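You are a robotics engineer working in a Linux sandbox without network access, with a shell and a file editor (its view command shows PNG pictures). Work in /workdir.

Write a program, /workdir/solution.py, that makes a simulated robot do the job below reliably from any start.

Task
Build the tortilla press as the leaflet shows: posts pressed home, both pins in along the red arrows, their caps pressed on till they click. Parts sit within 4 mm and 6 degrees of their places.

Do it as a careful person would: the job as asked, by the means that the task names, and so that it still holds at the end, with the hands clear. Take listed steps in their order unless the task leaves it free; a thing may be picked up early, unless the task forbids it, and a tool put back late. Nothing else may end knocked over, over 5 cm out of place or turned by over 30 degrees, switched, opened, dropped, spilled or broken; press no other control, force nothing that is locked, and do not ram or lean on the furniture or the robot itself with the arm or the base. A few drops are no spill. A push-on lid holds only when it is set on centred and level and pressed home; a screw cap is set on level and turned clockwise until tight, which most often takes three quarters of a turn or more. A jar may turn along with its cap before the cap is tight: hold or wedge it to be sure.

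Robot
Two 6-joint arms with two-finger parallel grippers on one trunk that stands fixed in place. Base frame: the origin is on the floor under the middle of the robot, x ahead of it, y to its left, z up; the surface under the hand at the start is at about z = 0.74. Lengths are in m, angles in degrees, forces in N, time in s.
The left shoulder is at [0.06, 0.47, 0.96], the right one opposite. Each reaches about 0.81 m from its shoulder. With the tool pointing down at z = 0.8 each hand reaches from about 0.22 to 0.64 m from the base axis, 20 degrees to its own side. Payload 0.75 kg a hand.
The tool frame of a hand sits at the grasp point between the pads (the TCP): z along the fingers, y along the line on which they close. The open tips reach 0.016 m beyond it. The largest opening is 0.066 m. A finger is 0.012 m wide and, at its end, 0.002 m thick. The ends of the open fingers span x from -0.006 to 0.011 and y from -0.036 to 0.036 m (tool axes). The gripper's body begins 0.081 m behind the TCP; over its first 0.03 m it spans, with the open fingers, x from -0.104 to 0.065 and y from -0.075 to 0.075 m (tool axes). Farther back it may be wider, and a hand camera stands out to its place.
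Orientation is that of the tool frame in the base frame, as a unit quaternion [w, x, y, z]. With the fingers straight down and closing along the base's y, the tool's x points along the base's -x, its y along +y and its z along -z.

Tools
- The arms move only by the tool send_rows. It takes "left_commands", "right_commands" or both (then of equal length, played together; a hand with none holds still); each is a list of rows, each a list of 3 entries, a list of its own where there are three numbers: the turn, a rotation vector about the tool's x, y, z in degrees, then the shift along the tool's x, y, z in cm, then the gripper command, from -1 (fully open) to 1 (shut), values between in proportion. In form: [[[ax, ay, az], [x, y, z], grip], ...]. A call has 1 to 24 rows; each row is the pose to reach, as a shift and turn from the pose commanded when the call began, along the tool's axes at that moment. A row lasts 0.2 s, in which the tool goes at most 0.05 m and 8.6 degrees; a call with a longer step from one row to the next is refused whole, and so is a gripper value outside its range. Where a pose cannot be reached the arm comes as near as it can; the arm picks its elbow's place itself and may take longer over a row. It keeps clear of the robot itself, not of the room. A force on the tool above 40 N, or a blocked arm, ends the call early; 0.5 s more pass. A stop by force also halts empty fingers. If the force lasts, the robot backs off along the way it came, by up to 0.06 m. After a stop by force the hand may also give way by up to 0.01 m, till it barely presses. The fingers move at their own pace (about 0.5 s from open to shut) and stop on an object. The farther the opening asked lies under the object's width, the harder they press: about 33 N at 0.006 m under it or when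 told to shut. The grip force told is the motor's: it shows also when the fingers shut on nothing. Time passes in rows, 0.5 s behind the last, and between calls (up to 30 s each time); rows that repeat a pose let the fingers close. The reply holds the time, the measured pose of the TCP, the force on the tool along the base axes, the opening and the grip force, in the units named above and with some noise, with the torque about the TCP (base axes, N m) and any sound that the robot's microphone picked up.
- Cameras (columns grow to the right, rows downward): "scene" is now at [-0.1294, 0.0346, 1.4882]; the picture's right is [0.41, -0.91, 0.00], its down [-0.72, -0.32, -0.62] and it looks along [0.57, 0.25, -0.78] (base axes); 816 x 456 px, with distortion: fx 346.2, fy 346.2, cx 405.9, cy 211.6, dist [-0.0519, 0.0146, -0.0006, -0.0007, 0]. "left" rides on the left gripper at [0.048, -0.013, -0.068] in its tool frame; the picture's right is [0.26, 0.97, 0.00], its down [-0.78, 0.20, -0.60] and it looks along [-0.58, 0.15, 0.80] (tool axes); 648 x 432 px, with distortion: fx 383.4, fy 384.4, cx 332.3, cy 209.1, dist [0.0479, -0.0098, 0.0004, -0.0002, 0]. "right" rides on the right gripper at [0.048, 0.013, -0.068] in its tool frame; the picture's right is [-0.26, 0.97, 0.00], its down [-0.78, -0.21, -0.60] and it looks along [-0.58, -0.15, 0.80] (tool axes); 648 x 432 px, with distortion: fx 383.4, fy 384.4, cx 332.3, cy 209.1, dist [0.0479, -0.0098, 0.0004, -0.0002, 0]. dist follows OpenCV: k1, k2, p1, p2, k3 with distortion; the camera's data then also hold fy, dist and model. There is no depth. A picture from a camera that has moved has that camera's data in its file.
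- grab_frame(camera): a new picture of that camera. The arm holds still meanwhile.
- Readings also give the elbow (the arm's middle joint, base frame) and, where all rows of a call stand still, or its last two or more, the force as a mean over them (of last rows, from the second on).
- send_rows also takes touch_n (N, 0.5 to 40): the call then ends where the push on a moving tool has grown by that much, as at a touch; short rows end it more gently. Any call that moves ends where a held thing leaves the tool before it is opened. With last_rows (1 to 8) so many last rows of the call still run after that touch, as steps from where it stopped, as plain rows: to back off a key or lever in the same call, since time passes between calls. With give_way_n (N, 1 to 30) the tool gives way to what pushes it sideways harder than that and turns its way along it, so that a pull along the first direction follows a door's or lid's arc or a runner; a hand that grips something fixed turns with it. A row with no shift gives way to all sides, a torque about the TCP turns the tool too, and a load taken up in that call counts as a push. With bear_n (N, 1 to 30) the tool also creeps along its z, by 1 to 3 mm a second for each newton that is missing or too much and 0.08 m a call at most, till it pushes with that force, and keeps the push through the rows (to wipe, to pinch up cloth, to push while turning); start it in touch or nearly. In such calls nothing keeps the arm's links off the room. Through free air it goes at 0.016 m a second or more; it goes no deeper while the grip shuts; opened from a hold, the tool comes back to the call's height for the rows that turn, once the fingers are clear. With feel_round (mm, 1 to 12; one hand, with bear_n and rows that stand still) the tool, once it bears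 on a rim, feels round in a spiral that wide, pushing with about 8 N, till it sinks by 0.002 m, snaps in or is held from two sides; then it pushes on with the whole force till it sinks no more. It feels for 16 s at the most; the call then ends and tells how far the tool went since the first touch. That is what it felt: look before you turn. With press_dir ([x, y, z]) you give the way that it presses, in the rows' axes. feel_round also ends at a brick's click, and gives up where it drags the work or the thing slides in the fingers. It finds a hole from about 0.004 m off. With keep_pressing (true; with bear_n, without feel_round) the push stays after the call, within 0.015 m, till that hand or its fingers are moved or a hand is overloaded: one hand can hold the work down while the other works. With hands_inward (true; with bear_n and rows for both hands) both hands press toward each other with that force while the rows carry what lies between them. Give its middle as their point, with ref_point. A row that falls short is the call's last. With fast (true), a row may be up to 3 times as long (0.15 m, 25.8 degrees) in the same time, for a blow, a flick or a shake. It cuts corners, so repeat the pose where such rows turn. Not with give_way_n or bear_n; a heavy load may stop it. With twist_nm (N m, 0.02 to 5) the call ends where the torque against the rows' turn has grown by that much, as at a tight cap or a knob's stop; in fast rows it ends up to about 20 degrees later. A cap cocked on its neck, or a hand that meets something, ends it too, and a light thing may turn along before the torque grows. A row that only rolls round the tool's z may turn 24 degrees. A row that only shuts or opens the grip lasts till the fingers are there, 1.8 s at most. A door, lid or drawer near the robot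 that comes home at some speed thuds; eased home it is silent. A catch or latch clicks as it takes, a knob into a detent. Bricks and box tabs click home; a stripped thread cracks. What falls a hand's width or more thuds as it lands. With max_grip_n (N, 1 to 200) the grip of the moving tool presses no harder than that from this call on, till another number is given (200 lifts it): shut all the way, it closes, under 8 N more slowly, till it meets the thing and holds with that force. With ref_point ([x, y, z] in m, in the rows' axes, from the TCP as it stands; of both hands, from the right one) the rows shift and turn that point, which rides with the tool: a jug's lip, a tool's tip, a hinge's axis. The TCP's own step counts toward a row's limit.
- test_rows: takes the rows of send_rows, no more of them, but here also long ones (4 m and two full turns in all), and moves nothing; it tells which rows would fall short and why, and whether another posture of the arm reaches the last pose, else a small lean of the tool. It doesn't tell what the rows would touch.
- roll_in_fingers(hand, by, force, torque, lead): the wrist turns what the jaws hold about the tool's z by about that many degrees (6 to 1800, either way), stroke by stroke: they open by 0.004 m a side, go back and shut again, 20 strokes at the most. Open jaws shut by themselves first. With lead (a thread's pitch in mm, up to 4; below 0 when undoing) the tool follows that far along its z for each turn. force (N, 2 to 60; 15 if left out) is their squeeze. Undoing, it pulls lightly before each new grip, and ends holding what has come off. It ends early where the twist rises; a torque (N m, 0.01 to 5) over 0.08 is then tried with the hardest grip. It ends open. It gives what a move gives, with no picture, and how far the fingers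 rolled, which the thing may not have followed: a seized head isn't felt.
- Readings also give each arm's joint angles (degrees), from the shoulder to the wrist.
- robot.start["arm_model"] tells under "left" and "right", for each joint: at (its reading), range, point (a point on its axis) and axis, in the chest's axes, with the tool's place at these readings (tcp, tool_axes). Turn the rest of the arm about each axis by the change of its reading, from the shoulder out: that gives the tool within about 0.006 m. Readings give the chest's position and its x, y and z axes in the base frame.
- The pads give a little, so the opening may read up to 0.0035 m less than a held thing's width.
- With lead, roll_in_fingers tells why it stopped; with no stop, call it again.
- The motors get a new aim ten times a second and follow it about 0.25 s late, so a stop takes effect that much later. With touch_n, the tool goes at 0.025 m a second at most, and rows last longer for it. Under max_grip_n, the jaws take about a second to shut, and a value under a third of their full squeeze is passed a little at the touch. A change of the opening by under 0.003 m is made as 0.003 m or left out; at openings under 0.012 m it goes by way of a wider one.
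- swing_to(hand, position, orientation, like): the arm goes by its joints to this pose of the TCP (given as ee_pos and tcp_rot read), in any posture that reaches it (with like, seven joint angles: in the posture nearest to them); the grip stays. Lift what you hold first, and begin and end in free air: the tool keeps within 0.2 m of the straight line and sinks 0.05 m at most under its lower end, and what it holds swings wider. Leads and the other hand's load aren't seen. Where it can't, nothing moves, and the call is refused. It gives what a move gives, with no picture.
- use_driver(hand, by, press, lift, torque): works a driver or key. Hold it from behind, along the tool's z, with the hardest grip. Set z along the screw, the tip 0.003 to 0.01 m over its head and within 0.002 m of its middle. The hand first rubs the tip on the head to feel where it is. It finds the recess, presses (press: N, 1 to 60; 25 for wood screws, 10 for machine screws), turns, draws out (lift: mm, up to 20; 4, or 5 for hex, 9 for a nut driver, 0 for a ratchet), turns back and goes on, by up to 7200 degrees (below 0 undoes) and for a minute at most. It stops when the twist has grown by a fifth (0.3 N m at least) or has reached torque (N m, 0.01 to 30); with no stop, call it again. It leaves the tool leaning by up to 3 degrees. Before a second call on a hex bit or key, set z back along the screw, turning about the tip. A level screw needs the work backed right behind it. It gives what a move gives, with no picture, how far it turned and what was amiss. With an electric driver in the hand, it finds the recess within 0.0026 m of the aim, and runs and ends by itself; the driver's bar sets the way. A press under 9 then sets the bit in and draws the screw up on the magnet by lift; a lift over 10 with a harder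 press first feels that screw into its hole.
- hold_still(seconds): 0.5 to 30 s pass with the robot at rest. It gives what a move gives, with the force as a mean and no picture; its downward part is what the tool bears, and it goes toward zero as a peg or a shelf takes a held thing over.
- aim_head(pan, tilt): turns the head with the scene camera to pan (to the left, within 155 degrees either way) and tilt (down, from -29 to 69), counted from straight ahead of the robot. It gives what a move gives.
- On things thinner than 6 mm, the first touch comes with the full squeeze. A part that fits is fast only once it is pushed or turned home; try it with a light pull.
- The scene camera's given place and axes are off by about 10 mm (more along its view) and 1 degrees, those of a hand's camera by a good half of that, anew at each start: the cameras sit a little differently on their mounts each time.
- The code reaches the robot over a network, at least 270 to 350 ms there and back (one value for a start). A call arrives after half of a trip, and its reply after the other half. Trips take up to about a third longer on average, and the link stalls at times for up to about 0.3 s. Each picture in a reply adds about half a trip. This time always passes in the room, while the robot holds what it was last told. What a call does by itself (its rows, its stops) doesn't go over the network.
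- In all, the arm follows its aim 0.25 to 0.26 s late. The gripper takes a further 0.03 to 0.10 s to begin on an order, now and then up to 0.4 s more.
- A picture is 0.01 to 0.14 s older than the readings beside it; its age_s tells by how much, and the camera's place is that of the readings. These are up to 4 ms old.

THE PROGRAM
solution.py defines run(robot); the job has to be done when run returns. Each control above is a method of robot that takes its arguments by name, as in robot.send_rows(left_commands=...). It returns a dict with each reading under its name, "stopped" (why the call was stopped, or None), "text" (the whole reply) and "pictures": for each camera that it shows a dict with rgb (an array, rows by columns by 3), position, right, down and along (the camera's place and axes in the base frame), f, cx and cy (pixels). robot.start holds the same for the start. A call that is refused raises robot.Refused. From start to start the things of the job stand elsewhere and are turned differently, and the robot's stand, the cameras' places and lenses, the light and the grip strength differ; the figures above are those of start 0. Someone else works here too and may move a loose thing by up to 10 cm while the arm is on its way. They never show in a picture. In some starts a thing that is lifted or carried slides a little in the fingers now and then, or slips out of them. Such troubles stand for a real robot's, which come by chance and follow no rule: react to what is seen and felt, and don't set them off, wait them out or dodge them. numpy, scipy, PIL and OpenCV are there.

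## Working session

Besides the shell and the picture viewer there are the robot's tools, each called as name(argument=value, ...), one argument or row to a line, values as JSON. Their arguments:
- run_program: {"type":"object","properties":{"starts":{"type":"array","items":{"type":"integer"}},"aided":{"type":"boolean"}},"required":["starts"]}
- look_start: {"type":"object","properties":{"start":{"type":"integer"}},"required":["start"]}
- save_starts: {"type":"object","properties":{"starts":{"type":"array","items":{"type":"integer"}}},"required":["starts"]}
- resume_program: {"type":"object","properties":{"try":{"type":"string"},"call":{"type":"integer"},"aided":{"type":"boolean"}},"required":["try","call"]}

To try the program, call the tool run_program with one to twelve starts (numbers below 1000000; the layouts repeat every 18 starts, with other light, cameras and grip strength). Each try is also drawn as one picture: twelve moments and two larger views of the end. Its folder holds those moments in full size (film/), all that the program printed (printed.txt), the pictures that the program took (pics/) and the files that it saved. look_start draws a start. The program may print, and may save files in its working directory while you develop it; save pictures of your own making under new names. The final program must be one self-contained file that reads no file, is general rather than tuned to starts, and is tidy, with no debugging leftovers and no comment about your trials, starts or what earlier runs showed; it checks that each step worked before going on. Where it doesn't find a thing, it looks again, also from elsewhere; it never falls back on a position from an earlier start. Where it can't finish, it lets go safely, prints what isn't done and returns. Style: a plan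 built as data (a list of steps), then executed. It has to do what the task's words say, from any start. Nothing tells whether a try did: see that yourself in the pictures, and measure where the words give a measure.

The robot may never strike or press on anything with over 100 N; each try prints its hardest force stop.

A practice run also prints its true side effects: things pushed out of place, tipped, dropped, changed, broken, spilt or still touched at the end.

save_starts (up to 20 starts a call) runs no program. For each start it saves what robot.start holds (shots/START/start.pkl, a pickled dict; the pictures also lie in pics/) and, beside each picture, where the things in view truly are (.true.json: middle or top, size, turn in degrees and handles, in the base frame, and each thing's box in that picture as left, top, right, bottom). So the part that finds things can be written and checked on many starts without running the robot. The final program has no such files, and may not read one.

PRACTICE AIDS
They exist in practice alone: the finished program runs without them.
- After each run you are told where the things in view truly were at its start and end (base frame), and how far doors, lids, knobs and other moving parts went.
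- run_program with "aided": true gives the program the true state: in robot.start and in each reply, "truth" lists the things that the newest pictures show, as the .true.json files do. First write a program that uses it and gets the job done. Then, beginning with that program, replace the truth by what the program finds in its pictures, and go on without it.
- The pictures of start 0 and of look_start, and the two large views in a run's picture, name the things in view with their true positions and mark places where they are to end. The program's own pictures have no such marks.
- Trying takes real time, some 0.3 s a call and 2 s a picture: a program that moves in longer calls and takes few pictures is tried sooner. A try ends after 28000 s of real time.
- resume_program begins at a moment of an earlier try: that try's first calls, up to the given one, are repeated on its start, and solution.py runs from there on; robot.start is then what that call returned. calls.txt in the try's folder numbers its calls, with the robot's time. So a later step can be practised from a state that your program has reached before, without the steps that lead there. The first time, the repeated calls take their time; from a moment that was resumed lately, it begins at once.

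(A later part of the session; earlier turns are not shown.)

```bash
cd /workdir && cat src/e_world.py src/f_rig.py
```

```text
from d_see import *

# ---------------------------------------------------------------- what is where

FLEX = spread(0.8, 0.2)
EDGE_NOISE = spread(0.15, 0.15)


class World:
    """A Kalman filter over the arms' joint errors, the cameras' mounts and the poses of the things.

    Everything is a frame on a parent: the room (None), a hand, the head or another thing."""

    def __init__(self):
        self.slots, self.local, self.parent, self.kind = {}, {}, {}, {}
        self.cov = np.zeros((0, 0))
        self.q, self.offsets, self.head = {}, {}, np.eye(4)
        for side in SIDES:
            self._slot(side + ' joints', np.diag(np.radians([1.2, 0.8, 0.8, 2.5, 2.5, 2.5]) ** 2))
            self.offsets[side] = np.zeros(6)
            self.put(side, np.eye(4), FLEX)

    def _slot(self, name, cov):
        if name not in self.slots:
            self.slots[name] = slice(len(self.cov), len(self.cov) + 6)
            self.cov = np.pad(self.cov, (0, 6))
        i = self.slots[name]
        self.cov[i], self.cov[:, i] = 0, 0
        self.cov[i, i] = cov

    def put(self, name, T, cov, parent=None, kind=None):
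        self._slot(name, cov)
        self.local[name], self.parent[name] = T, parent
        if kind:
            self.kind[name] = kind

    def forget(self, name):
        self.kind.pop(name, None)
        self.parent[name] = None

    def shape(self, name):
        return SHAPES[self.kind[name]]

    def read(self, side, q):
        """Takes an arm's joint readings; what was known of its flex fades as it moves."""
        i, keep = self.slots[side], np.exp(-norm(q - self.q.get(side, q)) / 60)
        self.cov[i] *= keep
        self.cov[:, i] *= keep
        self.cov[i, i] += (1 - keep ** 2) * FLEX
        self.local[side], self.q[side] = twist(keep * twist_of(self.local[side])), q

    def frame(self, name):
        """A frame's pose in the room, and how it depends on the filter's state."""
        J = np.zeros((6, len(self.cov)))
        if name is None or name == 'head':
            return self.head if name else np.eye(4), J
        if name in SIDES:
            q = self.q[name] + self.offsets[name]
            T, J[:, self.slots[name + ' joints']] = tool_at(name, q), jacobian(name, q)
        else:
            T, J = self.frame(self.parent[name])
        J = adjoint(inv(self.local[name])) @ J
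        J[:, self.slots[name]] += np.eye(6)
        return T @ self.local[name], J

    def at(self, name, seen_from=None):
        return inv(self.frame(seen_from)[0]) @ self.frame(name)[0]

    def relative(self, name, seen_from):
        (A, Ja), (B, Jb) = self.frame(seen_from), self.frame(name)
        T = inv(A) @ B
        return T, Jb - adjoint(inv(T)) @ Ja

    def doubt(self, name, seen_from=None):
        J = self.relative(name, seen_from)[1]
        return J @ self.cov @ J.T

    def attach(self, name, parent):
        T, J = self.relative(name, parent)
        F = np.eye(len(self.cov))
        F[self.slots[name]] = J
        self.cov = F @ self.cov @ F.T
        self.local[name], self.parent[name] = T, parent

    def loosen(self, name, cov):
        self.cov[self.slots[name], self.slots[name]] += cov

    def learn(self, name, seen_from, T, info, pull=np.zeros(6), noise=np.zeros((6, 6))):
        """Takes in that a frame lies at T from another, with the given information matrix."""
        expected, J = self.relative(name, seen_from)
        soften = inv(np.eye(6) + info @ noise)
        pull, info = soften @ (info @ twist_of(inv(expected) @ T) + pull), soften @ info
        gain = self.cov @ J.T @ inv(np.eye(6) + info @ J @ self.cov @ J.T)
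        step = gain @ pull
        self.cov -= gain @ info @ J @ self.cov
        self.cov = (self.cov + self.cov.T) / 2
        for side in SIDES:
            self.offsets[side] = self.offsets[side] + np.degrees(step[self.slots[side + ' joints']])
        for key in self.local:
            self.local[key] = self.local[key] @ twist(step[self.slots[key]])

    def held(self, side):
        return next((name for name in self.kind if self.parent[name] == side), None)

    def joints(self, side):
        return self.q[side] + self.offsets[side]


def level(T, mm, degrees, up_mm=0.0, tilt=0.0):
    """Covariance, in its own axes, of a thing at T that may have slid and turned on a level surface."""
    A = adjoint(pose(T[:3, :3].T))
    return A @ spread(np.array([mm, mm, up_mm]), np.array([tilt, tilt, degrees])) @ A.T
from e_world import *

# ---------------------------------------------------------------- driving the robot

SAG = np.array([0, 3.0, 1.0, 6.5, 3.5, 0])
STICK, STICK_UNDER_LOAD = np.array([[0.15, 0, 0, 0.14, 0.18, 0.28], [0, 2.3, 1.2, 0, 0, 0]])
STIFFNESS = np.radians([140, 210, 260, 75, 110, 13])
RELUCTANCE = np.array([0.05, 0.12, 0.15, 0.04, 0.04, 0.01])
PARKED = np.array([0.0, -40, 122, 0, 98, 0])


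class Trouble(Exception):
    """A step did not go as planned."""


def lag(side, q, way, force=np.zeros(3)):
    """By how many degrees each joint comes to rest beyond its aim, moving that way with a force on the tool."""
    J, R = jacobian(side, q), tool_at(side, q)[:3, :3]
    lever = -R[2] @ (J[:3] + np.cross(J[3:].T, (-0.015, 0, -0.1)).T)
    return SAG * lever - way * (STICK + STICK_UNDER_LOAD * abs(lever)) + force @ R @ J[:3] / STIFFNESS


def pinned(side, q, T, degrees):
    """Rounded joint readings, made to agree with the tool's pose as it is told."""
    J = jacobian(side, q)
    miss = twist_of(inv(tool_at(side, q)) @ T)
    doubt = np.radians(0.04) ** 2
    return q + np.degrees(doubt * J.T @ np.linalg.solve(doubt * J @ J.T + spread(0.05, degrees), miss))


class Arm:
    def __init__(self):
        self.aim, self.mount = None, None
        self.grip, self.opening, self.force, self.weight = -1.0, WIDEST, np.zeros(3), 0.0
        self.drift = np.zeros((3, 6))


class Rig:
    """The robot's controls, in terms of where things truly are."""

    def __init__(self, robot):
        self.robot, self.world, self.rng = robot, World(), np.random.default_rng(0)
        self.arms = {side: Arm() for side in SIDES}
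        self.tables, self.heard = {}, ''
        self.note(robot.start)
        self.world.put('scene camera', np.eye(4), spread(np.array([7, 7, 12]), 0.8), 'head')
        for side, arm in self.arms.items():
            self.lose_aim(side)
            picture = Picture(robot.start['pictures'][side])
            self.tables[side] = picture.table
            arm.mount = inv(tool_at(side, self.world.q[side])) @ picture.told
            self.world.put(side + ' camera', arm.mount, spread(np.array([4, 4, 6]), 0.4), side)
            T = inv(arm.mount)
            fit = locate(picture, finger_shape(arm.opening), T, self.world.doubt(side, side + ' camera'), (), self.rng)
            if fit.share > 0.5:
                self.world.learn(side, side + ' camera', fit.T, fit.info, fit.pull, spread(0.1, 0.1))

    def note(self, reply):
        for side, arm in self.arms.items():
            if side + '_ee_pos' in reply:
                q = np.delete(reply[side + '_joint angles'], 2)
                T = pose(Rotation.from_quat(np.roll(reply[side + '_tcp_rot'], -1)).as_matrix(), reply[side + '_ee_pos'])
                self.world.read(side, pinned(side, q, T, 0.06))
                arm.opening, arm.force = reply[side + '_opening'], np.array(reply[side + '_ft_force'])
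        return reply

    def call(self, control, **arguments):
        try:
            return self.note(getattr(self.robot, control)(**arguments))
        except self.robot.Refused as refusal:
            raise Trouble(f'the robot refused a move: {refusal}')

    def lose_aim(self, side):
        q = self.world.q[side]
        self.arms[side].aim = self.aim_for(side, q, np.zeros(6))

    def aim_for(self, side, q, way, force=np.zeros(3)):
        arm = self.arms[side]
        return q - lag(side, q, way, force - arm.weight * Z) - arm.drift[way.astype(int), range(6)]

    def reading_for(self, side, T, near):
        """The joint readings at which the tool truly is at T."""
        world = self.world
        q = joints_near(side, T @ inv(world.local[side]), near + world.offsets[side]) - world.offsets[side]
        if not np.isfinite(q).all():
            raise Trouble('a pose is out of reach')
        return q

    # -- plain moves

    def play(self, aims, **options):
        """Sends the arms through lists of joint aims, all of one length, as rows."""
        aims = {side: np.vstack([self.arms[side].aim, path]) for side, path in aims.items()}
        poses = [tool_at(side, path) for side, path in aims.items()]
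        steps = np.max([np.maximum(d / 0.04, a / 7) for d, a in (gap(T[:-1], T[1:]) for T in poses)], 0)
        times = np.concatenate([i + np.arange(1, n + 1) / n for i, n in enumerate(np.floor(steps).astype(int) + 1)])
        for first in range(0, len(times), 24):
            rows, ends = {}, {}
            for side, path in aims.items():
                arm = self.arms[side]
                q = np.array([np.interp(times[first:first + 24], range(len(path)), joint) for joint in path.T]).T
                rows[side + '_commands'] = [[np.degrees(v[3:]).tolist(), (100 * v[:3]).tolist(), arm.grip]
                                            for v in twist_of(inv(tool_at(side, arm.aim)) @ tool_at(side, q))]
                ends[side] = q[-1]
            reply = self.call('send_rows', **rows, **options)
            for side in aims:
                self.arms[side].aim = ends[side]
            if reply['stopped']:
                for side in aims:
                    self.lose_aim(side)
                break
        return reply

    def swing(self, side, q):
        aim = self.aim_for(side, q, np.zeros(6))
        T = tool_at(side, aim)
        reply = self.call('swing_to', hand=side, position=T[:3, 3].tolist(), like=np.insert(aim, 2, 0).tolist(),
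                          orientation=np.roll(Rotation.from_matrix(T[:3, :3]).as_quat(), 1).tolist())
        self.arms[side].aim = aim
        if reply['stopped']:
            self.lose_aim(side)
            raise Trouble(f'the arm was stopped: {reply["stopped"]}')

    def set_grip(self, side, opening, **options):
        arm = self.arms[side]
        arm.grip = float(np.clip(1 - 2 * opening / WIDEST, -1, 1))
        return self.play({side: [arm.aim] * 3}, **options)

    def follow(self, side, path, free=True, force=np.zeros(3), **options):
        """Moves through joint readings, leading each joint by its friction, and eases off at the end."""
        arm, start = self.arms[side], self.world.q[side]
        steps = np.diff(np.vstack([start, path]), axis=0)
        ways = np.sign(steps) * (abs(steps).sum(0) > 0.06)
        aims = [self.aim_for(side, q, way, force) for q, way in zip(path, ways)]
        reply = self.play({side: aims + aims[-1:] * 2 + [self.aim_for(side, path[-1], np.zeros(6), force)]}, **options)
        if free and not reply['stopped']:
            way, miss = ways[-1].astype(int), np.clip(self.world.q[side] - path[-1], -0.7, 0.7)
            arm.drift += 0.1 * miss * abs(way)
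            arm.drift[way, range(6)] += 0.15 * miss * abs(way)
        return reply

    def line(self, side, T, speed=0.06, **options):
        """Moves the tool straight to T."""
        start, q, path = self.world.at(side), self.world.q[side], []
        distance, degrees = gap(start, T)
        for P in between(start, T, int(max(distance / (0.2 * speed), degrees / 5)) + 1):
            q = self.reading_for(side, P, q)
            path.append(q)
        return self.follow(side, np.array(path), **options)

    def settle(self, side, T, point=np.zeros(3), loose=np.zeros(3), within=0.0006, tries=5):
        """Nudges the joints until a point that rides with the tool is where it would be with the tool at T.

        An error along the loose direction counts for little."""
        at_point = adjoint(pose(None, -point))
        weights = np.diag([1, 1, 1, 0.04, 0.04, 0.04])
        along = loose @ T[:3, :3]
        weights[:3, :3] -= 0.75 * np.outer(along, along)
        for attempt in range(tries + 1):
            miss = weights @ at_point @ twist_of(inv(self.world.at(side)) @ T)
            if norm(miss) < within or attempt == tries:
                return norm(miss)
            J = weights @ at_point @ jacobian(side, self.world.joints(side))
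            step = np.degrees(np.linalg.solve(J.T @ J + np.diag(RELUCTANCE ** 2), J.T @ miss))
            self.follow(side, (self.world.q[side] + step * (abs(step) > 0.06))[None])

    # -- keeping clear

    def obstacles(self, side, ignore=()):
        world, other = self.world, OTHER[side]
        things = [name for name in world.kind if name not in ignore and world.parent[name] != side]
        bodies = [(world.at(name), world.shape(name)) for name in things] + [(np.eye(4), TRUNK)]
        return bodies + ([] if other in ignore else arm_bodies(other, world.joints(other), self.arms[other].opening))

    def moving(self, side, q):
        """The arm and what it holds, at true joint angles."""
        bodies = arm_bodies(side, q, self.arms[side].opening)
        held = self.world.held(side)
        return bodies + ([(bodies[0][0] @ self.world.local[held], self.world.shape(held))] if held else [])

    def route(self, side, goal):
        """Waypoints, in true joint angles, from where the arm is to the goal."""
        start, obstacles = self.world.joints(side), self.obstacles(side)
        ends = clearance(self.moving(side, np.array([start, goal])), obstacles)

        def clear(a, b):
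            q = np.linspace(a, b, int(norm((b - a) * SWEEP) / 0.012) + 3)
            tool = tool_at(side, q)[:, :3, 3]
            need = np.min([end - 0.002 + 0.15 * norm((q - e) * SWEEP, axis=1) for end, e in zip(ends, (start, goal))], 0)
            if tool[:, 2].min() < min(tool[0, 2], tool[-1, 2]) - 0.03 or abs(tool[:, 1]).max() > 0.66:
                return False
            return all((clearance(self.moving(side, q[part]), obstacles) > np.minimum(need[part], 0.025)).all()
                       for part in (slice(1, None, 5), slice(None)))

        if clear(start, goal):
            return [goal]
        for attempt in range(400):
            share = self.rng.uniform(0.2, 0.8)
            noise = self.rng.standard_normal((2, 6)) * (1, 1, 1, 2, 2, 2) * min(3 + attempt / 6, 30)
            ways = [start + share * (goal - start)] if attempt % 2 == 0 else [start, goal]
            ways = [np.clip(q + n + RAISE * self.rng.uniform(0.3, 1.6), LOWEST, HIGHEST) for q, n in zip(ways, noise)]
            stops = [start] + ways + [goal]
            if (clearance(self.moving(side, np.array(ways)), obstacles) > 0.025).all() and all(map(clear, stops, stops[1:])):
                return stops[1:]
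        raise Trouble('there is no clear way for the arm')

    def go(self, side, goal):
        for q in self.route(side, goal):
            self.swing(side, q - self.world.offsets[side])

    # -- looking

    def snap(self, camera):
        picture = Picture(self.call('grab_frame', camera=camera)['pictures'][camera], self.tables.get(camera))
        self.tables[camera] = picture.table
        if camera == 'scene':
            self.world.head = picture.told
        else:
            self.world.read(camera, pinned(camera, self.world.q[camera], picture.told @ inv(self.arms[camera].mount), 0.03))
            self.mask_fingers(picture, camera)
        picture.camera = camera + ' camera'
        return picture

    def mask_fingers(self, picture, side):
        for corners in hand(self.arms[side].opening).corners[:6]:
            picture.hide(move(self.world.at(side, side + ' camera'), corners))
        return picture

    def blank(self, side):
        """A picture that serves for its lens and for what the fingers hide."""
        return self.mask_fingers(Picture(self.robot.start['pictures'][side]), side)

    def screens(self, camera, but=None):
        """All that could stand in a camera's way, as solids in its frame."""
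        world = self.world
        bodies = [(world.at(name), world.shape(name)) for name in world.kind if name != but] + [(np.eye(4), TRUNK)]
        for side, arm in self.arms.items():
            if camera != side + ' camera':
                bodies += arm_bodies(side, world.joints(side), arm.opening)
        view = inv(world.at(camera))
        return [solid for T, shape in bodies for solid in solids_at(shape.solids, view @ T)]

    def spot(self, picture, name):
        """Looks for a thing about where it should be: True if it is there, False if not, None if out of view."""
        world, camera = self.world, picture.camera
        cov = world.doubt(name, camera) + spread(0.4, 0.3)
        fit = locate(picture, world.shape(name), world.at(name, camera), cov, self.screens(camera, name), self.rng)
        picture.fits[name] = fit
        if fit.seen < 14:
            return None
        if fit.share < 0.55 or fit.surprise > 40:
            return False
        world.learn(name, camera, fit.T, fit.info, fit.pull, EDGE_NOISE)
        return True

    def look(self, camera, *names):
        picture = self.snap(camera)
        return {name: self.spot(picture, name) for name in names}

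    def postures(self, side, T):
        """True joint angles for tool poses, both ways of the wrist, with the index of the pose of each."""
        q = np.vstack([joints_for(side, T, flip) for flip in (1, -1)])
        read = q - self.world.offsets[side]
        with np.errstate(invalid='ignore'):
            fine = np.flatnonzero(((read > LOWEST) & (read < HIGHEST)).all(1))
        return q[fine], fine % len(T)

    def vantage(self, side, point, names, distances=(0.15, 0.2, 0.26), count=30):
        """A posture from which the hand's camera tells most about where things are near a point."""
        world, camera, rng = self.world, side + ' camera', self.rng
        n = 1500
        eye = pose(None, point) @ Rz(rng.uniform(-180, 180, n)) @ Ry(rng.uniform(105, 180, n)) @ Rz(rng.uniform(-180, 180, n))
        T = eye @ shift(z=-rng.choice(distances, n)) @ Rx(rng.uniform(-12, 3, n)) @ inv(world.local[camera])
        q = self.postures(side, T)[0]
        q = q[np.argsort(norm((q - world.joints(side)) * SWEEP, axis=1) + rng.uniform(0, 0.5, len(q)))[:250]]
        q = q[clearance(self.moving(side, q), self.obstacles(side)) > 0.03][:count]
        if not len(q):
            raise Trouble('there is no place to look from')
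        lens = self.blank(side)
        screens = {name: self.screens(camera, name) for name in names}

        def doubt(q):
            view = inv(tool_at(side, q) @ world.local[camera])
            total = 0
            for name in names:
                place = world.at(name)
                edges = Edges(lens, world.shape(name), view @ place, solids_at(screens[name], view @ world.at(camera)))
                J = np.einsum('nk,nkj->nj', edges.normal, edges.jacobian)[lens.index(edges.uv)[1]]
                A = adjoint(inv(pose(None, move(inv(place), point))))
                cov = A @ inv(0.3 * J.T @ J + inv(spread(4, 3))) @ A.T
                total += np.trace(cov[:3, :3]) + 0.04 ** 2 * np.trace(cov[3:, 3:])
            return np.sqrt(total) + 0.0004 * norm((q - world.joints(side)) * SWEEP)

        return min(q, key=doubt)


SWEEP = np.radians([0.55, 0.55, 0.4, 0.15, 0.2, 0.1])
RAISE = np.array([0, -14, 0, 0, 0, 0])
```

```bash
cd /workdir && cat dev/devrt.py dev/x2.py dev/fake.py
```

```text
# development runtime: logging, overlays, truth
import pickle, sys, traceback, time as _time
np.set_printoptions(suppress=True, linewidth=200, precision=4)
LOG = open('log.txt', 'w')
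def say(*a):
    print(*a, file=LOG); LOG.flush()
class Rec:
    def __init__(s, robot):
        s.r = robot; s.log = []; s.start = robot.start; s.Refused = robot.Refused; s.last = robot.start; s.tag = None; s.n = 0; s.truth = robot.start.get('truth')
        s.log.append(('start', {}, s.strip(robot.start), None))
    def strip(s, r):
        d = {k: v for k, v in r.items() if k != 'pictures'}
        d['pictures'] = {c: {k: v for k, v in p.items() if k != 'rgb'} for c, p in r.get('pictures', {}).items()}
        return d
    def __getattr__(s, n):
        def f(**k):
            s.n += 1
            try: r = getattr(s.r, n)(**k)
            except s.Refused as e:
                s.log.append((n, k, str(e), s.tag)); say(f'#{s.n} REFUSED', n, e); raise
            s.log.append((n, k, s.strip(r), s.tag))
            if 'left_ee_pos' in r: s.last = r
            if r.get('truth'): s.truth = r['truth']
            if r.get('stopped'): say(f'#{s.n} STOPPED', r['stopped'])
            for l in r.get('text', '').split('\n'):
                if l and not l.startswith(('time', 'left_', 'right_', 'chest', 'head pan', 'left joints', 'right joints', 'stopped')) and n != 'grab_frame': say(f'#{s.n} TEXT', l[:300])
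            return r
        return f
    def save(s): pickle.dump(s.log, open('log.pkl', 'wb'))
def overlay(p, n):
    im = cv2.convertScaleAbs(p.rgb[:, :, ::-1], alpha=1.3)
    for f in p.fits.values():
        if not hasattr(f, 'edges'): continue
        for uv, g in zip(f.edges.uv, f.good):
            x, y = np.rint(uv).astype(int)
            if 0 <= x < im.shape[1] and 0 <= y < im.shape[0]: im[y:y + 2, x:x + 2] = (0, 255, 0) if g > .4 else (255, 0, 255)
    if p.size[0] < 700: im = cv2.rotate(im, cv2.ROTATE_180)
    cv2.imwrite(f'v{n:04d}.jpg', im, [cv2.IMWRITE_JPEG_QUALITY, 88])
_spot = Rig.spot
def spot(self, picture, name):
    before = self.world.at(name, picture.camera)
    r = _spot(self, picture, name); f = picture.fits[name]
    if r is not None:
        say(f'#{self.robot.n} {picture.camera[:5]} {name}: {r} seen {f.seen:.0f} share {f.share:.2f} surp {getattr(f, "surprise", 0):.1f} moved', (twist_of(inv(before) @ f.T) * [1e3, 1e3, 1e3, 57.3, 57.3, 57.3]).round(1))
        overlay(picture, self.robot.n)
    else: say(f'#{self.robot.n} {picture.camera[:5]} {name}: unseen')
    return r
Rig.spot = spot
def tpose(x):
    n = x['name']; c = np.array(x['centre']); y = x['yaw']
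    if 'base' in n or 'rest' in n: return pose(None, [c[0], c[1], .74]) @ Rz(y)
    if 'plate' in n: return pose(None, [c[0], c[1], .74]) @ Rz(y) @ shift(y=-.021)
    if 'lever' in n: return pose(None, [c[0], c[1], .74]) @ Rz(y) @ shift(y=-.1275)
    if 'post' in n: return pose(None, c) @ Rz(y) @ Ry(-90) @ shift(z=-(x['size'][2] / 2 - .02))
    if 'pin' in n: return pose(None, c) @ Rz(y - 90) @ shift(x=-.042)
    if 'cap' in n: return pose(None, c) @ Rz(y - 90) @ shift(x=-.01)
def kind_of(n):
    return next((k for k in ('base', 'plate', 'lever', 'rest', 'short post', 'tall post', 'pin', 'cap') if k in n), None)
def from_truth(world, truth):
    count = {}; seen = set()
    for x in truth:
        k = kind_of(x['name'])
        if k and tuple(x['centre']) not in seen:
            seen.add(tuple(x['centre'])); count[k] = count.get(k, 0) + 1; T = tpose(x)
            world.put(k + (f' {count[k]}' if k in ('short post', 'tall post', 'pin', 'cap') else ''), T, level(T, 3, 1.5, .5, .2), None, k)
def mm(T): return (twist_of(T) * [1e3, 1e3, 1e3, 57.3, 57.3, 57.3]).round(1)
DOWN = Ry(180)
def best(rig, side, T, ignore=(), margin=0.003):
    q, i = rig.postures(side, T)
    c = clearance(rig.moving(side, q), rig.obstacles(side, ignore))
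    cost = norm((q - rig.world.joints(side)) * SWEEP, axis=1) + 10 * (c < margin) + 0.05 * np.maximum(0, 25 - abs(q[:, 4])) + 0.02 * np.maximum(0, 45 - q[:, 2])
    k = cost.argmin(); say('best', side, len(q), q[k].round(), c[k].round(3), cost[k].round(2)); return q[k], T[i[k]], i[k]
def state(rig, side, tag=''):
    r = rig.robot.last; a = rig.arms[side]; q = rig.world.q[side]; J = jacobian(side, q); R = tool_at(side, q)[:3, :3]
    tau = J.T @ np.r_[R.T @ r[side + '_ft_force'], R.T @ r[side + '_ft_torque']]
    say(f'#{rig.robot.n} t={r["time"]} {tag} p', rig.world.at(side)[:3, 3].round(4), 'q-aim', (q - a.aim).round(2), 'F', r[side + '_ft_force'], 'tau', tau.round(2), 'op', a.opening, r[side + '_finger_force'])
def fingerfit(rig, obs, side):
    p = rig.snap(obs); w = rig.world; cam = obs + ' camera'
    rig.spot(p, 'base'); T = w.at(side, cam)
    f = locate(p, finger_shape(max(rig.arms[side].opening, 0)), T, spread(2, 1.5), (), rig.rng); p.fits['f'] = f; overlay(p, rig.robot.n)
    say('  fingers', round(f.share, 2), mm(inv(T) @ f.T), 'world', (f.T[:3, 3] - T[:3, 3]) @ w.at(cam)[:3, :3].T * 1e3)

def calibrate(rig):
    w = rig.world
    for side in SIDES:
        B = w.at('base')
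        for k in range(3):
            p = B[:3, 3] + [(-.13, 0, .03), (.1, 0, .03), (-.08, -SIDES[side] * .2, 0)][k]
            rig.go(side, rig.vantage(side, p, ['base'], (.25, .3))); rig.look(side, *w.kind)
        rig.go(side, PARKED)
def exp_drag(rig):
    w = rig.world; side = 'right'
    name = max([n for n in w.kind if 'post' in n], key=lambda n: norm(w.at(n)[:3, 3] - shoulder(side)))
    rig.set_grip(side, 0)
    for rep in range(2):
        P = move(w.at(name), w.shape(name).middle) + .01 * Z; d = unit((P - shoulder(side)) * (1, 1, 0)); az = np.degrees(np.arctan2(d[1], d[0]))
        G = Rz(az) @ Ry(-48 if rep == 0 else -25) @ DOWN @ shift(-.0047, 0, -.016)
        q, T, _ = best(rig, side, (pose(None, P + .04 * Z) @ G)[None]); rig.go(side, q); rig.look(side, name)
        P = move(w.at(name), w.shape(name).middle) + .01 * Z; T = pose(None, P) @ G
        rig.line(side, shift(z=.008) @ T); rig.settle(side, shift(z=.004) @ T, tries=2); rig.line(side, shift(z=-.001) @ T, free=False, force=3 * Z); state(rig, side, 'touch')
        rig.line(side, pose(None, -.06 * d) @ T, speed=.04, free=False, force=4 * Z + 2 * d); state(rig, side, 'dragged')
        rig.line(side, shift(z=.05) @ w.at(side), free=False); old = w.at(name)
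        w.put(name, pose(None, -.05 * d) @ old, level(old, 20, 15)); rig.look(side, name); say('post moved', mm(inv(old) @ w.at(name)))
def exp_near(rig):
    w = rig.world
    rig.set_grip('right', .03); rig.set_grip('left', .03)
    Tr = shift(.38, 0, .95) @ Rx(60) @ Rz(np.array([90, -90])) @ DOWN; Tl = shift(.38, 0, .95) @ Rx(-60) @ Rz(np.array([90, -90])) @ DOWN
    q, Tr, _ = best(rig, 'right', Tr @ shift(z=-.02)); rig.go('right', q); rig.line('right', Tr)
    q, Tl, _ = best(rig, 'left', Tl @ shift(z=-.08)); rig.go('left', q); rig.snap('left'); rig.snap('right'); rig.snap('scene')
    for d in (.03, .02, .01):
        Tl = Tl @ shift(z=d); r = rig.line('left', Tl, free=False); say('near', mm(inv(Tl) @ w.at('left')), w.at('left', 'right')[:3, 3], clearance(rig.moving('left', w.joints('left')[None]), rig.obstacles('left')))
    rig.snap('left'); rig.snap('right')
    rig.line('left', Tl @ shift(z=-.06)); Tl = pose(None, move(Tr, [.005, 0, .01])) @ Rx(-80) @ Rz(np.array([0, 180])) @ DOWN @ shift(-.005)
    q, Tl, _ = best(rig, 'left', Tl @ shift(z=-.08)); rig.go('left', q)
    for d in (.04, .02, .01, .005):
        Tl = Tl @ shift(z=d); r = rig.line('left', Tl, free=False); say('cross', mm(inv(Tl) @ w.at('left')), w.at('left', 'right')[:3, 3], clearance(rig.moving('left', w.joints('left')[None]), rig.obstacles('left')))
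    rig.snap('left'); rig.snap('right'); rig.line('left', Tl @ shift(z=-.08))
def exp_settle(rig):
    w = rig.world; rng = rig.rng; B = w.at('base'); side = 'right'
    for k in range(10):
        T = pose(None, move(B, [rng.uniform(-.03, .08), rng.uniform(-.11, .11), .13])) @ Rx(rng.uniform(0, 45)) @ Rz(rng.choice([90, -90])) @ DOWN
        try: q, T, _ = best(rig, side, T[None])
        except ValueError: continue
        rig.go(side, q); T = shift(z=-.04) @ T; rig.line(side, T); n = rig.robot.n
        e0 = (w.at(side) - T)[:3, 3] * 1e3; m = rig.settle(side, T, np.array([0, 0, .03]), Z, tries=8); e1 = (w.at(side) - T)[:3, 3] * 1e3; n = rig.robot.n - n
        T = shift(z=-.008) @ T; rig.line(side, T, speed=.02); say('line', e0.round(1), 'settle', n, round(m * 1e3, 2), e1.round(1), '8mm', ((w.at(side) - T)[:3, 3] * 1e3).round(1))
    say(rig.arms[side].drift)
def exp_rest(rig):
    w = rig.world; side = 'right'
    for az, el, d in ((0, 170, .2), (0, 125, .18), (90, 125, .18), (-60, 120, .16)):
        T = pose(None, w.at('rest')[:3, 3]) @ Rz(az) @ Ry(el) @ Rz(np.array([90, -90])) @ shift(z=-d) @ inv(w.local['right camera'])
        try: rig.go(side, best(rig, side, T, margin=.01)[0])
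        except (ValueError, Trouble): continue
        rig.look(side, 'rest', 'pin 1', 'pin 2', 'cap 1', 'cap 2')
def run(robot):
    robot = Rec(robot)
    try:
        rig = Rig(robot); w = rig.world; from_truth(w, robot.start['truth'])
        for side in SIDES: rig.go(side, PARKED)
        robot.aim_head(pan=0, tilt=53); rig.snap('scene'); from_truth(w, robot.truth); pickle.dump(robot.truth, open('truth.pkl', 'wb'))
        rig.look('scene', *w.kind)
        calibrate(rig)
        x = w.at('base')[0, 3]; far = max(norm(w.at(n)[:2, 3] - shoulder('right')[:2]) for n in w.kind if 'post' in n)
        say('base', x, far)
        if far > .67: exp_drag(rig)
        elif x < .37: exp_settle(rig)
        elif x < .425: exp_near(rig)
        elif x > .52: exp_rest(rig)
    except Exception: say(traceback.format_exc()); print(traceback.format_exc()[-300:])
    finally: robot.save()
# a kinematic stand-in for the robot: no pictures of its own
import pickle,json,numpy as np,sys,os
class Refused(Exception): pass
class Fake:
    Refused=Refused
    def __init__(s,S,n):
        s.S=S;s.start=pickle.load(open(f'/workdir/shots/{n}/start.pkl','rb'));t={}
        for c in ('scene','left','right'):
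            for x in json.load(open(f'/workdir/shots/{n}/pics/000_{c}.true.json'))['things']: t[(x['name'],tuple(x['centre']))]=x
        s.start['truth']=list(t.values());s.q={h:np.delete(s.start[h+'_joint angles'],2) for h in S.SIDES};s.cmd=dict(s.q);s.op={h:.066 for h in S.SIDES};s.t=0
        s.mount={h:S.inv(S.tool_at(h,s.q[h]))@S.Picture(s.start['pictures'][h]).told for h in S.SIDES}
    def reply(s):
        S=s.S;r=dict(stopped=None,text='',time=round(s.t,1),pictures={})
        for h in S.SIDES:
            T=S.tool_at(h,s.q[h]);r.update({h+'_ee_pos':T[:3,3],h+'_tcp_rot':np.roll(S.Rotation.from_matrix(T[:3,:3]).as_quat(),1),h+'_joint angles':np.insert(s.q[h],2,0),h+'_opening':s.op[h],h+'_finger_force':0,h+'_ft_force':[0,0,0],h+'_ft_torque':[0,0,0]})
        return r
    def to(s,h,c):
        S=s.S;s.cmd[h]=c;hi=c+S.lag(h,c,-np.ones(6));lo=c+S.lag(h,c,np.ones(6));s.q[h]=np.clip(s.q[h],lo,hi)
    def send_rows(s,**k):
        S=s.S
        for h in S.SIDES:
            T=S.tool_at(h,s.cmd[h]);rows=k.get(h+'_commands',[]);assert len(rows)<=24;L=T
            for a,p,g in rows:
                P=T@S.twist(np.r_[np.array(p)/100,np.radians(a)]);d,e=S.gap(L,P);L=P;assert d<=.05 and e<=8.6
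                c=S.joints_near(h,P,s.cmd[h]);assert np.isfinite(c).all();s.to(h,c);s.op[h]=max((1-g)/2*.066,0.0);s.t+=.2
        s.t+=.85;return s.reply()
    def swing_to(s,hand,position,orientation,like): s.to(hand,np.delete(like,2));s.t+=2;return s.reply()
    def hold_still(s,seconds): s.t+=seconds;return s.reply()
    def aim_head(s,pan,tilt): s.t+=1;return s.reply()
    def grab_frame(s,camera):
        d=dict(s.start['pictures'][camera]);s.t+=.6
        if camera!='scene':
            T=s.S.tool_at(camera,s.q[camera])@s.mount[camera];d.update(position=T[:3,3],right=T[:3,0],down=T[:3,1],along=T[:3,2])
        return dict(pictures={camera:d},text='')
if __name__=='__main__':
    os.makedirs('/tmp/fk',exist_ok=True);os.chdir('/tmp/fk');sys.path.insert(0,'/workdir');import solution as S
    S.Rig.spot=lambda self,p,n:True
    for n in sys.argv[1:]: S.run(Fake(S,int(n)))
```

run_program(
  starts=[18,19,20,21,22,23,24,25,26],
  aided=true,
)

```text
start 18: the program ran to its end; ended at 54 s after 29 calls; force stops 0; side effects: none; picture: runs/007_start18/film.png
truly, at the start (base frame, m): tortilla press base middle [0.431, 0.035, 0.757], turned 83.0 degrees; press plate middle [0.4, 0.247, 0.761], turned -95.0 degrees; lever middle [0.408, 0.379, 0.751], turned -89.0 degrees; steel pin middle [0.345, -0.168, 0.757], turned -2.0 degrees; steel pin middle [0.297, -0.167, 0.757], turned -2.0 degrees; short post middle [0.732, -0.209, 0.75], turned 130.0 degrees; short post middle [0.659, -0.152, 0.75], turned -94.0 degrees; tall post middle [0.468, -0.162, 0.75], turned 30.0 degrees; tall post middle [0.474, -0.253, 0.75], turned -153.0 degrees; red cap middle [0.342, -0.262, 0.756], turned -2.0 degrees; red cap middle [0.294, -0.261, 0.756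], turned -2.0 degrees; pin rest middle [0.321, -0.193, 0.748], turned -92.0 degrees
truly, at the end (base frame, m): tortilla press base middle [0.431, 0.035, 0.757], turned 83.0 degrees; press plate middle [0.4, 0.247, 0.761], turned -95.0 degrees; lever middle [0.408, 0.379, 0.751], turned -89.0 degrees; steel pin middle [0.345, -0.168, 0.757], turned -2.0 degrees; steel pin middle [0.297, -0.167, 0.757], turned -2.0 degrees; short post middle [0.732, -0.209, 0.75], turned 130.0 degrees; short post middle [0.659, -0.152, 0.75], turned -94.0 degrees; tall post middle [0.468, -0.162, 0.75], turned 30.0 degrees; tall post middle [0.474, -0.253, 0.75], turned -153.0 degrees; red cap middle [0.342, -0.262, 0.756], turned -2.0 degrees; red cap middle [0.294, -0.261, 0.756], turned -2.0 degrees; pin rest middle [0.321, -0.193, 0.748], turned -92.0 degrees; leaflet middle [0.778, 0.136, 0.873], turned -80.0 degrees
(side, name)
              ~~~~^^^^^^^^^^^^^^^^^^^^^^^^^^^^^^^^^^^^^^^^^^^^^^^^
  File "solution.py", line 1139, in best
    k = cost.argmin(); say('best', side, len(q), q[k].round(), c[k].round(3), cost[k].round(2)); return q[k], T[i[k]], i[k]
ValueError: attempt to get argmin of an empty sequence

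start 19: the program ran to its end; ended at 155 s after 78 calls; force stops 0; side effects: none; picture: runs/007_start19/film.png
truly, at the start (base frame, m): tortilla press base middle [0.349, -0.064, 0.757], turned -94.0 degrees; press plate middle [0.358, 0.216, 0.761], turned -68.0 degrees; lever middle [0.41, 0.444, 0.751], turned 115.0 degrees; steel pin middle [0.294, -0.268, 0.757], turned -6.0 degrees; steel pin middle [0.246, -0.263, 0.757], turned -6.0 degrees; short post middle [0.395, -0.36, 0.75], turned 118.0 degrees; short post middle [0.331, -0.473, 0.75], turned -136.0 degrees; tall post middle [0.411, -0.258, 0.75], turned -28.0 degrees; tall post middle [0.656, -0.211, 0.75], turned -18.0 degrees; red cap middle [0.284, -0.362, 0.756], turned -6.0 degrees; red cap middle [0.236, -0.356, 0.756], turned -6.0 degrees; pin rest middle [0.268, -0.292, 0.748], turned -96.0 degrees; leaflet middle [0.712, 0.088, 0.873], turned -89.0 degrees
truly, at the end (base frame, m): tortilla press base middle [0.349, -0.064, 0.757], turned -94.0 degrees; press plate middle [0.358, 0.216, 0.761], turned -68.0 degrees; lever middle [0.41, 0.444, 0.751], turned 115.0 degrees; steel pin middle [0.294, -0.268, 0.757], turned -6.0 degrees; steel pin middle [0.246, -0.263, 0.757], turned -6.0 degrees; short post middle [0.331, -0.473, 0.75], turned -136.0 degrees; tall post middle [0.411, -0.258, 0.75], turned -28.0 degrees; tall post middle [0.656, -0.211, 0.75], turned -18.0 degrees; red cap middle [0.284, -0.362, 0.756], turned -6.0 degrees; red cap middle [0.236, -0.356, 0.756], turned -6.0 degrees; pin rest middle [0.268, -0.292, 0.748], turned -96.0 degrees

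start 20: the program ran to its end; ended at 171 s after 91 calls; force stops 0; side effects: none; picture: runs/007_start20/film.png
truly, at the start (base frame, m): tortilla press base middle [0.358, 0.042, 0.757], turned -91.0 degrees; press plate middle [0.419, 0.237, 0.761], turned -91.0 degrees; lever middle [0.42, 0.402, 0.751], turned 84.0 degrees; steel pin middle [0.282, -0.194, 0.757], turned 15.0 degrees; steel pin middle [0.235, -0.206, 0.757], turned 15.0 degrees; short post middle [0.399, -0.195, 0.75], turned -126.0 degrees; short post middle [0.504, -0.246, 0.75], turned -83.0 degrees; tall post middle [0.412, -0.303, 0.75], turned 149.0 degrees; tall post middle [0.472, -0.114, 0.75], turned -67.0 degrees; red cap middle [0.306, -0.285, 0.756], turned 15.0 degrees; red cap middle [0.259, -0.297, 0.756], turned 15.0 degrees; pin rest middle [0.266, -0.225, 0.748], turned -75.0 degrees
truly, at the end (base frame, m): tortilla press base middle [0.394, 0.058, 0.757], turned -89.0 degrees; press plate middle [0.419, 0.237, 0.761], turned -91.0 degrees; lever middle [0.42, 0.402, 0.751], turned 84.0 degrees; steel pin middle [0.282, -0.194, 0.757], turned 15.0 degrees; steel pin middle [0.235, -0.206, 0.757], turned 15.0 degrees; short post middle [0.399, -0.195, 0.75], turned -126.0 degrees; tall post middle [0.412, -0.303, 0.75], turned 149.0 degrees; red cap middle [0.306, -0.285, 0.756], turned 15.0 degrees; red cap middle [0.259, -0.297, 0.756], turned 15.0 degrees; pin rest middle [0.266, -0.225, 0.748], turned -75.0 degrees

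start 21: the program ran to its end; ended at 36 s after 19 calls; force stops 0; side effects: none; picture: runs/007_start21/film.png
truly, at the start (base frame, m): tortilla press base middle [0.464, -0.011, 0.757], turned 88.0 degrees; press plate middle [0.442, 0.198, 0.761], turned -84.0 degrees; lever middle [0.384, 0.368, 0.751], turned -91.0 degrees; steel pin middle [0.36, -0.283, 0.757], turned 19.0 degrees; steel pin middle [0.315, -0.299, 0.757], turned 19.0 degrees; short post middle [0.217, 0.022, 0.75], turned -86.0 degrees; short post middle [0.559, -0.307, 0.75], turned -148.0 degrees; tall post middle [0.259, -0.142, 0.75], turned 18.0 degrees; tall post middle [0.498, -0.185, 0.75], turned 96.0 degrees; red cap middle [0.391, -0.372, 0.756], turned 19.0 degrees; red cap middle [0.345, -0.388, 0.756], turned 19.0 degrees; pin rest middle [0.346, -0.315, 0.748], turned -71.0 degrees; leaflet middle [0.732, -0.001, 0.873], turned -90.0 degrees
truly, at the end (base frame, m): tortilla press base middle [0.464, -0.011, 0.757], turned 88.0 degrees; press plate middle [0.442, 0.198, 0.761], turned -84.0 degrees; lever middle [0.384, 0.368, 0.751], turned -91.0 degrees; steel pin middle [0.36, -0.283, 0.757], turned 19.0 degrees; steel pin middle [0.315, -0.299, 0.757], turned 19.0 degrees; short post middle [0.217, 0.022, 0.75], turned -86.0 degrees; short post middle [0.559, -0.307, 0.75], turned -148.0 degrees; tall post middle [0.259, -0.142, 0.75], turned 18.0 degrees; tall post middle [0.498, -0.185, 0.75], turned 96.0 degrees; red cap middle [0.391, -0.372, 0.756], turned 19.0 degrees; red cap middle [0.345, -0.388, 0.756], turned 19.0 degrees; pin rest middle [0.346, -0.315, 0.748], turned -71.0 degrees

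start 22: the program ran to its end; ended at 68 s after 41 calls; force stops 0; side effects: none; picture: runs/007_start22/film.png
truly, at the start (base frame, m): tortilla press base middle [0.42, -0.069, 0.757], turned -89.0 degrees; press plate middle [0.418, 0.137, 0.761], turned -82.0 degrees; lever middle [0.415, 0.313, 0.751], turned -77.0 degrees; steel pin middle [0.288, -0.318, 0.757], turned 5.0 degrees; steel pin middle [0.24, -0.323, 0.757], turned 5.0 degrees; short post middle [0.401, -0.259, 0.75], turned -74.0 degrees; short post middle [0.563, -0.38, 0.75], turned -147.0 degrees; tall post middle [0.493, -0.225, 0.75], turned -7.0 degrees; tall post middle [0.416, -0.407, 0.75], turned -109.0 degrees; red cap middle [0.297, -0.412, 0.756], turned 5.0 degrees; red cap middle [0.249, -0.416, 0.756], turned 5.0 degrees; pin rest middle [0.267, -0.346, 0.748], turned -85.0 degrees
truly, at the end (base frame, m): tortilla press base middle [0.42, -0.069, 0.757], turned -89.0 degrees; press plate middle [0.418, 0.137, 0.761], turned -82.0 degrees; lever middle [0.415, 0.313, 0.751], turned -77.0 degrees; steel pin middle [0.288, -0.318, 0.757], turned 5.0 degrees; steel pin middle [0.24, -0.323, 0.757], turned 5.0 degrees; short post middle [0.401, -0.259, 0.75], turned -74.0 degrees; short post middle [0.563, -0.38, 0.75], turned -147.0 degrees; tall post middle [0.493, -0.225, 0.75], turned -7.0 degrees; tall post middle [0.416, -0.407, 0.75], turned -109.0 degrees; red cap middle [0.297, -0.412, 0.756], turned 5.0 degrees; red cap middle [0.249, -0.416, 0.756], turned 5.0 degrees; leaflet middle [0.741, -0.101, 0.873], turned -87.0 degrees; pin rest middle [0.267, -0.346, 0.748], turned -85.0 degrees

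start 23: the program ran to its end; ended at 33 s after 19 calls; force stops 0; side effects: none; picture: runs/007_start23/film.png
truly, at the start (base frame, m): tortilla press base middle [0.45, 0.079, 0.757], turned -96.0 degrees; press plate middle [0.451, 0.285, 0.761], turned -90.0 degrees; lever middle [0.433, 0.479, 0.751], turned -75.0 degrees; steel pin middle [0.341, -0.129, 0.757], turned -3.0 degrees; steel pin middle [0.293, -0.126, 0.757], turned -3.0 degrees; short post middle [0.285, -0.343, 0.75], turned 122.0 degrees; short post middle [0.527, -0.165, 0.75], turned -59.0 degrees; tall post middle [0.649, -0.152, 0.75], turned -164.0 degrees; tall post middle [0.484, -0.074, 0.75], turned -153.0 degrees; red cap middle [0.336, -0.223, 0.756], turned -3.0 degrees; red cap middle [0.288, -0.22, 0.756], turned -3.0 degrees; pin rest middle [0.316, -0.154, 0.748], turned -93.0 degrees; leaflet middle [0.74, 0.125, 0.873], turned -96.0 degrees
truly, at the end (base frame, m): tortilla press base middle [0.45, 0.079, 0.757], turned -96.0 degrees; press plate middle [0.451, 0.285, 0.761], turned -90.0 degrees; lever middle [0.433, 0.479, 0.751], turned -75.0 degrees; steel pin middle [0.341, -0.129, 0.757], turned -3.0 degrees; steel pin middle [0.293, -0.126, 0.757], turned -3.0 degrees; short post middle [0.285, -0.343, 0.75], turned 122.0 degrees; short post middle [0.527, -0.165, 0.75], turned -59.0 degrees; tall post middle [0.649, -0.152, 0.75], turned -164.0 degrees; tall post middle [0.484, -0.074, 0.75], turned -153.0 degrees; red cap middle [0.336, -0.223, 0.756], turned -3.0 degrees; red cap middle [0.288, -0.22, 0.756], turned -3.0 degrees

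start 24: the program ran to its end; ended at 34 s after 19 calls; force stops 0; side effects: none; picture: runs/007_start24/film.png
truly, at the start (base frame, m): tortilla press base middle [0.455, 0.037, 0.757], turned -97.0 degrees; press plate middle [0.526, 0.259, 0.761], turned -101.0 degrees; lever middle [0.41, 0.452, 0.751], turned -77.0 degrees; steel pin middle [0.409, -0.197, 0.757], turned 9.0 degrees; steel pin middle [0.361, -0.205, 0.757], turned 9.0 degrees; short post middle [0.27, -0.108, 0.75], turned 88.0 degrees; short post middle [0.585, -0.149, 0.75], turned -158.0 degrees; tall post middle [0.269, 0.012, 0.75], turned -142.0 degrees; tall post middle [0.5, -0.142, 0.75], turned 71.0 degrees; red cap middle [0.424, -0.29, 0.756], turned 9.0 degrees; red cap middle [0.377, -0.298, 0.756], turned 9.0 degrees; pin rest middle [0.39, -0.227, 0.748], turned -81.0 degrees
truly, at the end (base frame, m): tortilla press base middle [0.455, 0.037, 0.757], turned -97.0 degrees; press plate middle [0.526, 0.259, 0.761], turned -101.0 degrees; lever middle [0.41, 0.452, 0.751], turned -77.0 degrees; steel pin middle [0.409, -0.197, 0.757], turned 9.0 degrees; steel pin middle [0.361, -0.205, 0.757], turned 9.0 degrees; short post middle [0.27, -0.108, 0.75], turned 88.0 degrees; short post middle [0.585, -0.149, 0.75], turned -158.0 degrees; tall post middle [0.269, 0.012, 0.75], turned -142.0 degrees; tall post middle [0.5, -0.142, 0.75], turned 71.0 degrees; red cap middle [0.424, -0.29, 0.756], turned 9.0 degrees; red cap middle [0.377, -0.298, 0.756], turned 9.0 degrees; pin rest middle [0.39, -0.227, 0.748], turned -81.0 degrees

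start 25: the program ran to its end; ended at 32 s after 19 calls; force stops 0; side effects: none; picture: runs/007_start25/film.png
truly, at the start (base frame, m): tortilla press base middle [0.442, -0.034, 0.757], turned -101.0 degrees; press plate middle [0.512, 0.202, 0.761], turned -90.0 degrees; lever middle [0.459, 0.385, 0.751], turned -95.0 degrees; steel pin middle [0.487, -0.229, 0.757], turned 10.0 degrees; steel pin middle [0.439, -0.238, 0.757], turned 10.0 degrees; short post middle [0.294, -0.401, 0.75], turned -114.0 degrees; short post middle [0.586, -0.215, 0.75], turned 24.0 degrees; tall post middle [0.338, -0.274, 0.75], turned 59.0 degrees; tall post middle [0.639, -0.405, 0.75], turned 161.0 degrees; red cap middle [0.504, -0.322, 0.756], turned 10.0 degrees; red cap middle [0.457, -0.33, 0.756], turned 10.0 degrees; pin rest middle [0.468, -0.259, 0.748], turned -80.0 degrees
truly, at the end (base frame, m): tortilla press base middle [0.442, -0.034, 0.757], turned -101.0 degrees; press plate middle [0.512, 0.202, 0.761], turned -90.0 degrees; lever middle [0.459, 0.385, 0.751], turned -95.0 degrees; steel pin middle [0.487, -0.229, 0.757], turned 10.0 degrees; steel pin middle [0.439, -0.238, 0.757], turned 10.0 degrees; short post middle [0.294, -0.401, 0.75], turned -114.0 degrees; short post middle [0.586, -0.215, 0.75], turned 24.0 degrees; tall post middle [0.338, -0.274, 0.75], turned 59.0 degrees; tall post middle [0.639, -0.405, 0.75], turned 161.0 degrees; red cap middle [0.504, -0.322, 0.756], turned 10.0 degrees; red cap middle [0.457, -0.33, 0.756], turned 10.0 degrees

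start 26: the program ran to its end; ended at 54 s after 30 calls; force stops 0; side effects: none; picture: runs/007_start26/film.png
truly, at the start (base frame, m): tortilla press base middle [0.498, -0.068, 0.757], turned -93.0 degrees; press plate middle [0.577, 0.131, 0.761], turned -88.0 degrees; lever middle [0.562, 0.302, 0.751], turned -71.0 degrees; steel pin middle [0.463, -0.326, 0.757], turned -28.0 degrees; steel pin middle [0.42, -0.303, 0.757], turned -28.0 degrees; short post middle [0.504, -0.2, 0.75], turned 179.0 degrees; short post middle [0.724, -0.286, 0.75], turned 95.0 degrees; tall post middle [0.617, -0.272, 0.75], turned 76.0 degrees; tall post middle [0.381, -0.231, 0.75], turned -158.0 degrees; red cap middle [0.418, -0.409, 0.756], turned -28.0 degrees; red cap middle [0.376, -0.386, 0.756], turned -28.0 degrees; pin rest middle [0.43, -0.338, 0.748], turned -118.0 degrees
truly, at the end (base frame, m): tortilla press base middle [0.498, -0.068, 0.757], turned -93.0 degrees; press plate middle [0.577, 0.131, 0.761], turned -88.0 degrees; lever middle [0.562, 0.302, 0.751], turned -71.0 degrees; steel pin middle [0.463, -0.326, 0.757], turned -28.0 degrees; steel pin middle [0.42, -0.303, 0.757], turned -28.0 degrees; short post middle [0.504, -0.2, 0.75], turned 179.0 degrees; short post middle [0.724, -0.286, 0.75], turned 95.0 degrees; tall post middle [0.617, -0.272, 0.75], turned 76.0 degrees; tall post middle [0.381, -0.231, 0.75], turned -158.0 degrees; red cap middle [0.418, -0.409, 0.756], turned -28.0 degrees; red cap middle [0.376, -0.386, 0.756], turned -28.0 degrees; pin rest middle [0.43, -0.338, 0.748], turned -118.0 degrees; leaflet middle [0.877, 0.0, 0.873], turned -87.0 degrees
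(side, name)
              ~~~~^^^^^^^^^^^^^^^^^^^^^^^^^^^^^^^^^^^^^^^^^^^^^^^^
  File "solution.py", line 1139, in best
    k = cost.argmin(); say('best', side, len(q), q[k].round(), c[k].round(3), cost[k].round(2)); return q[k], T[i[k]], i[k]
ValueError: attempt to get argmin of an empty sequence
```

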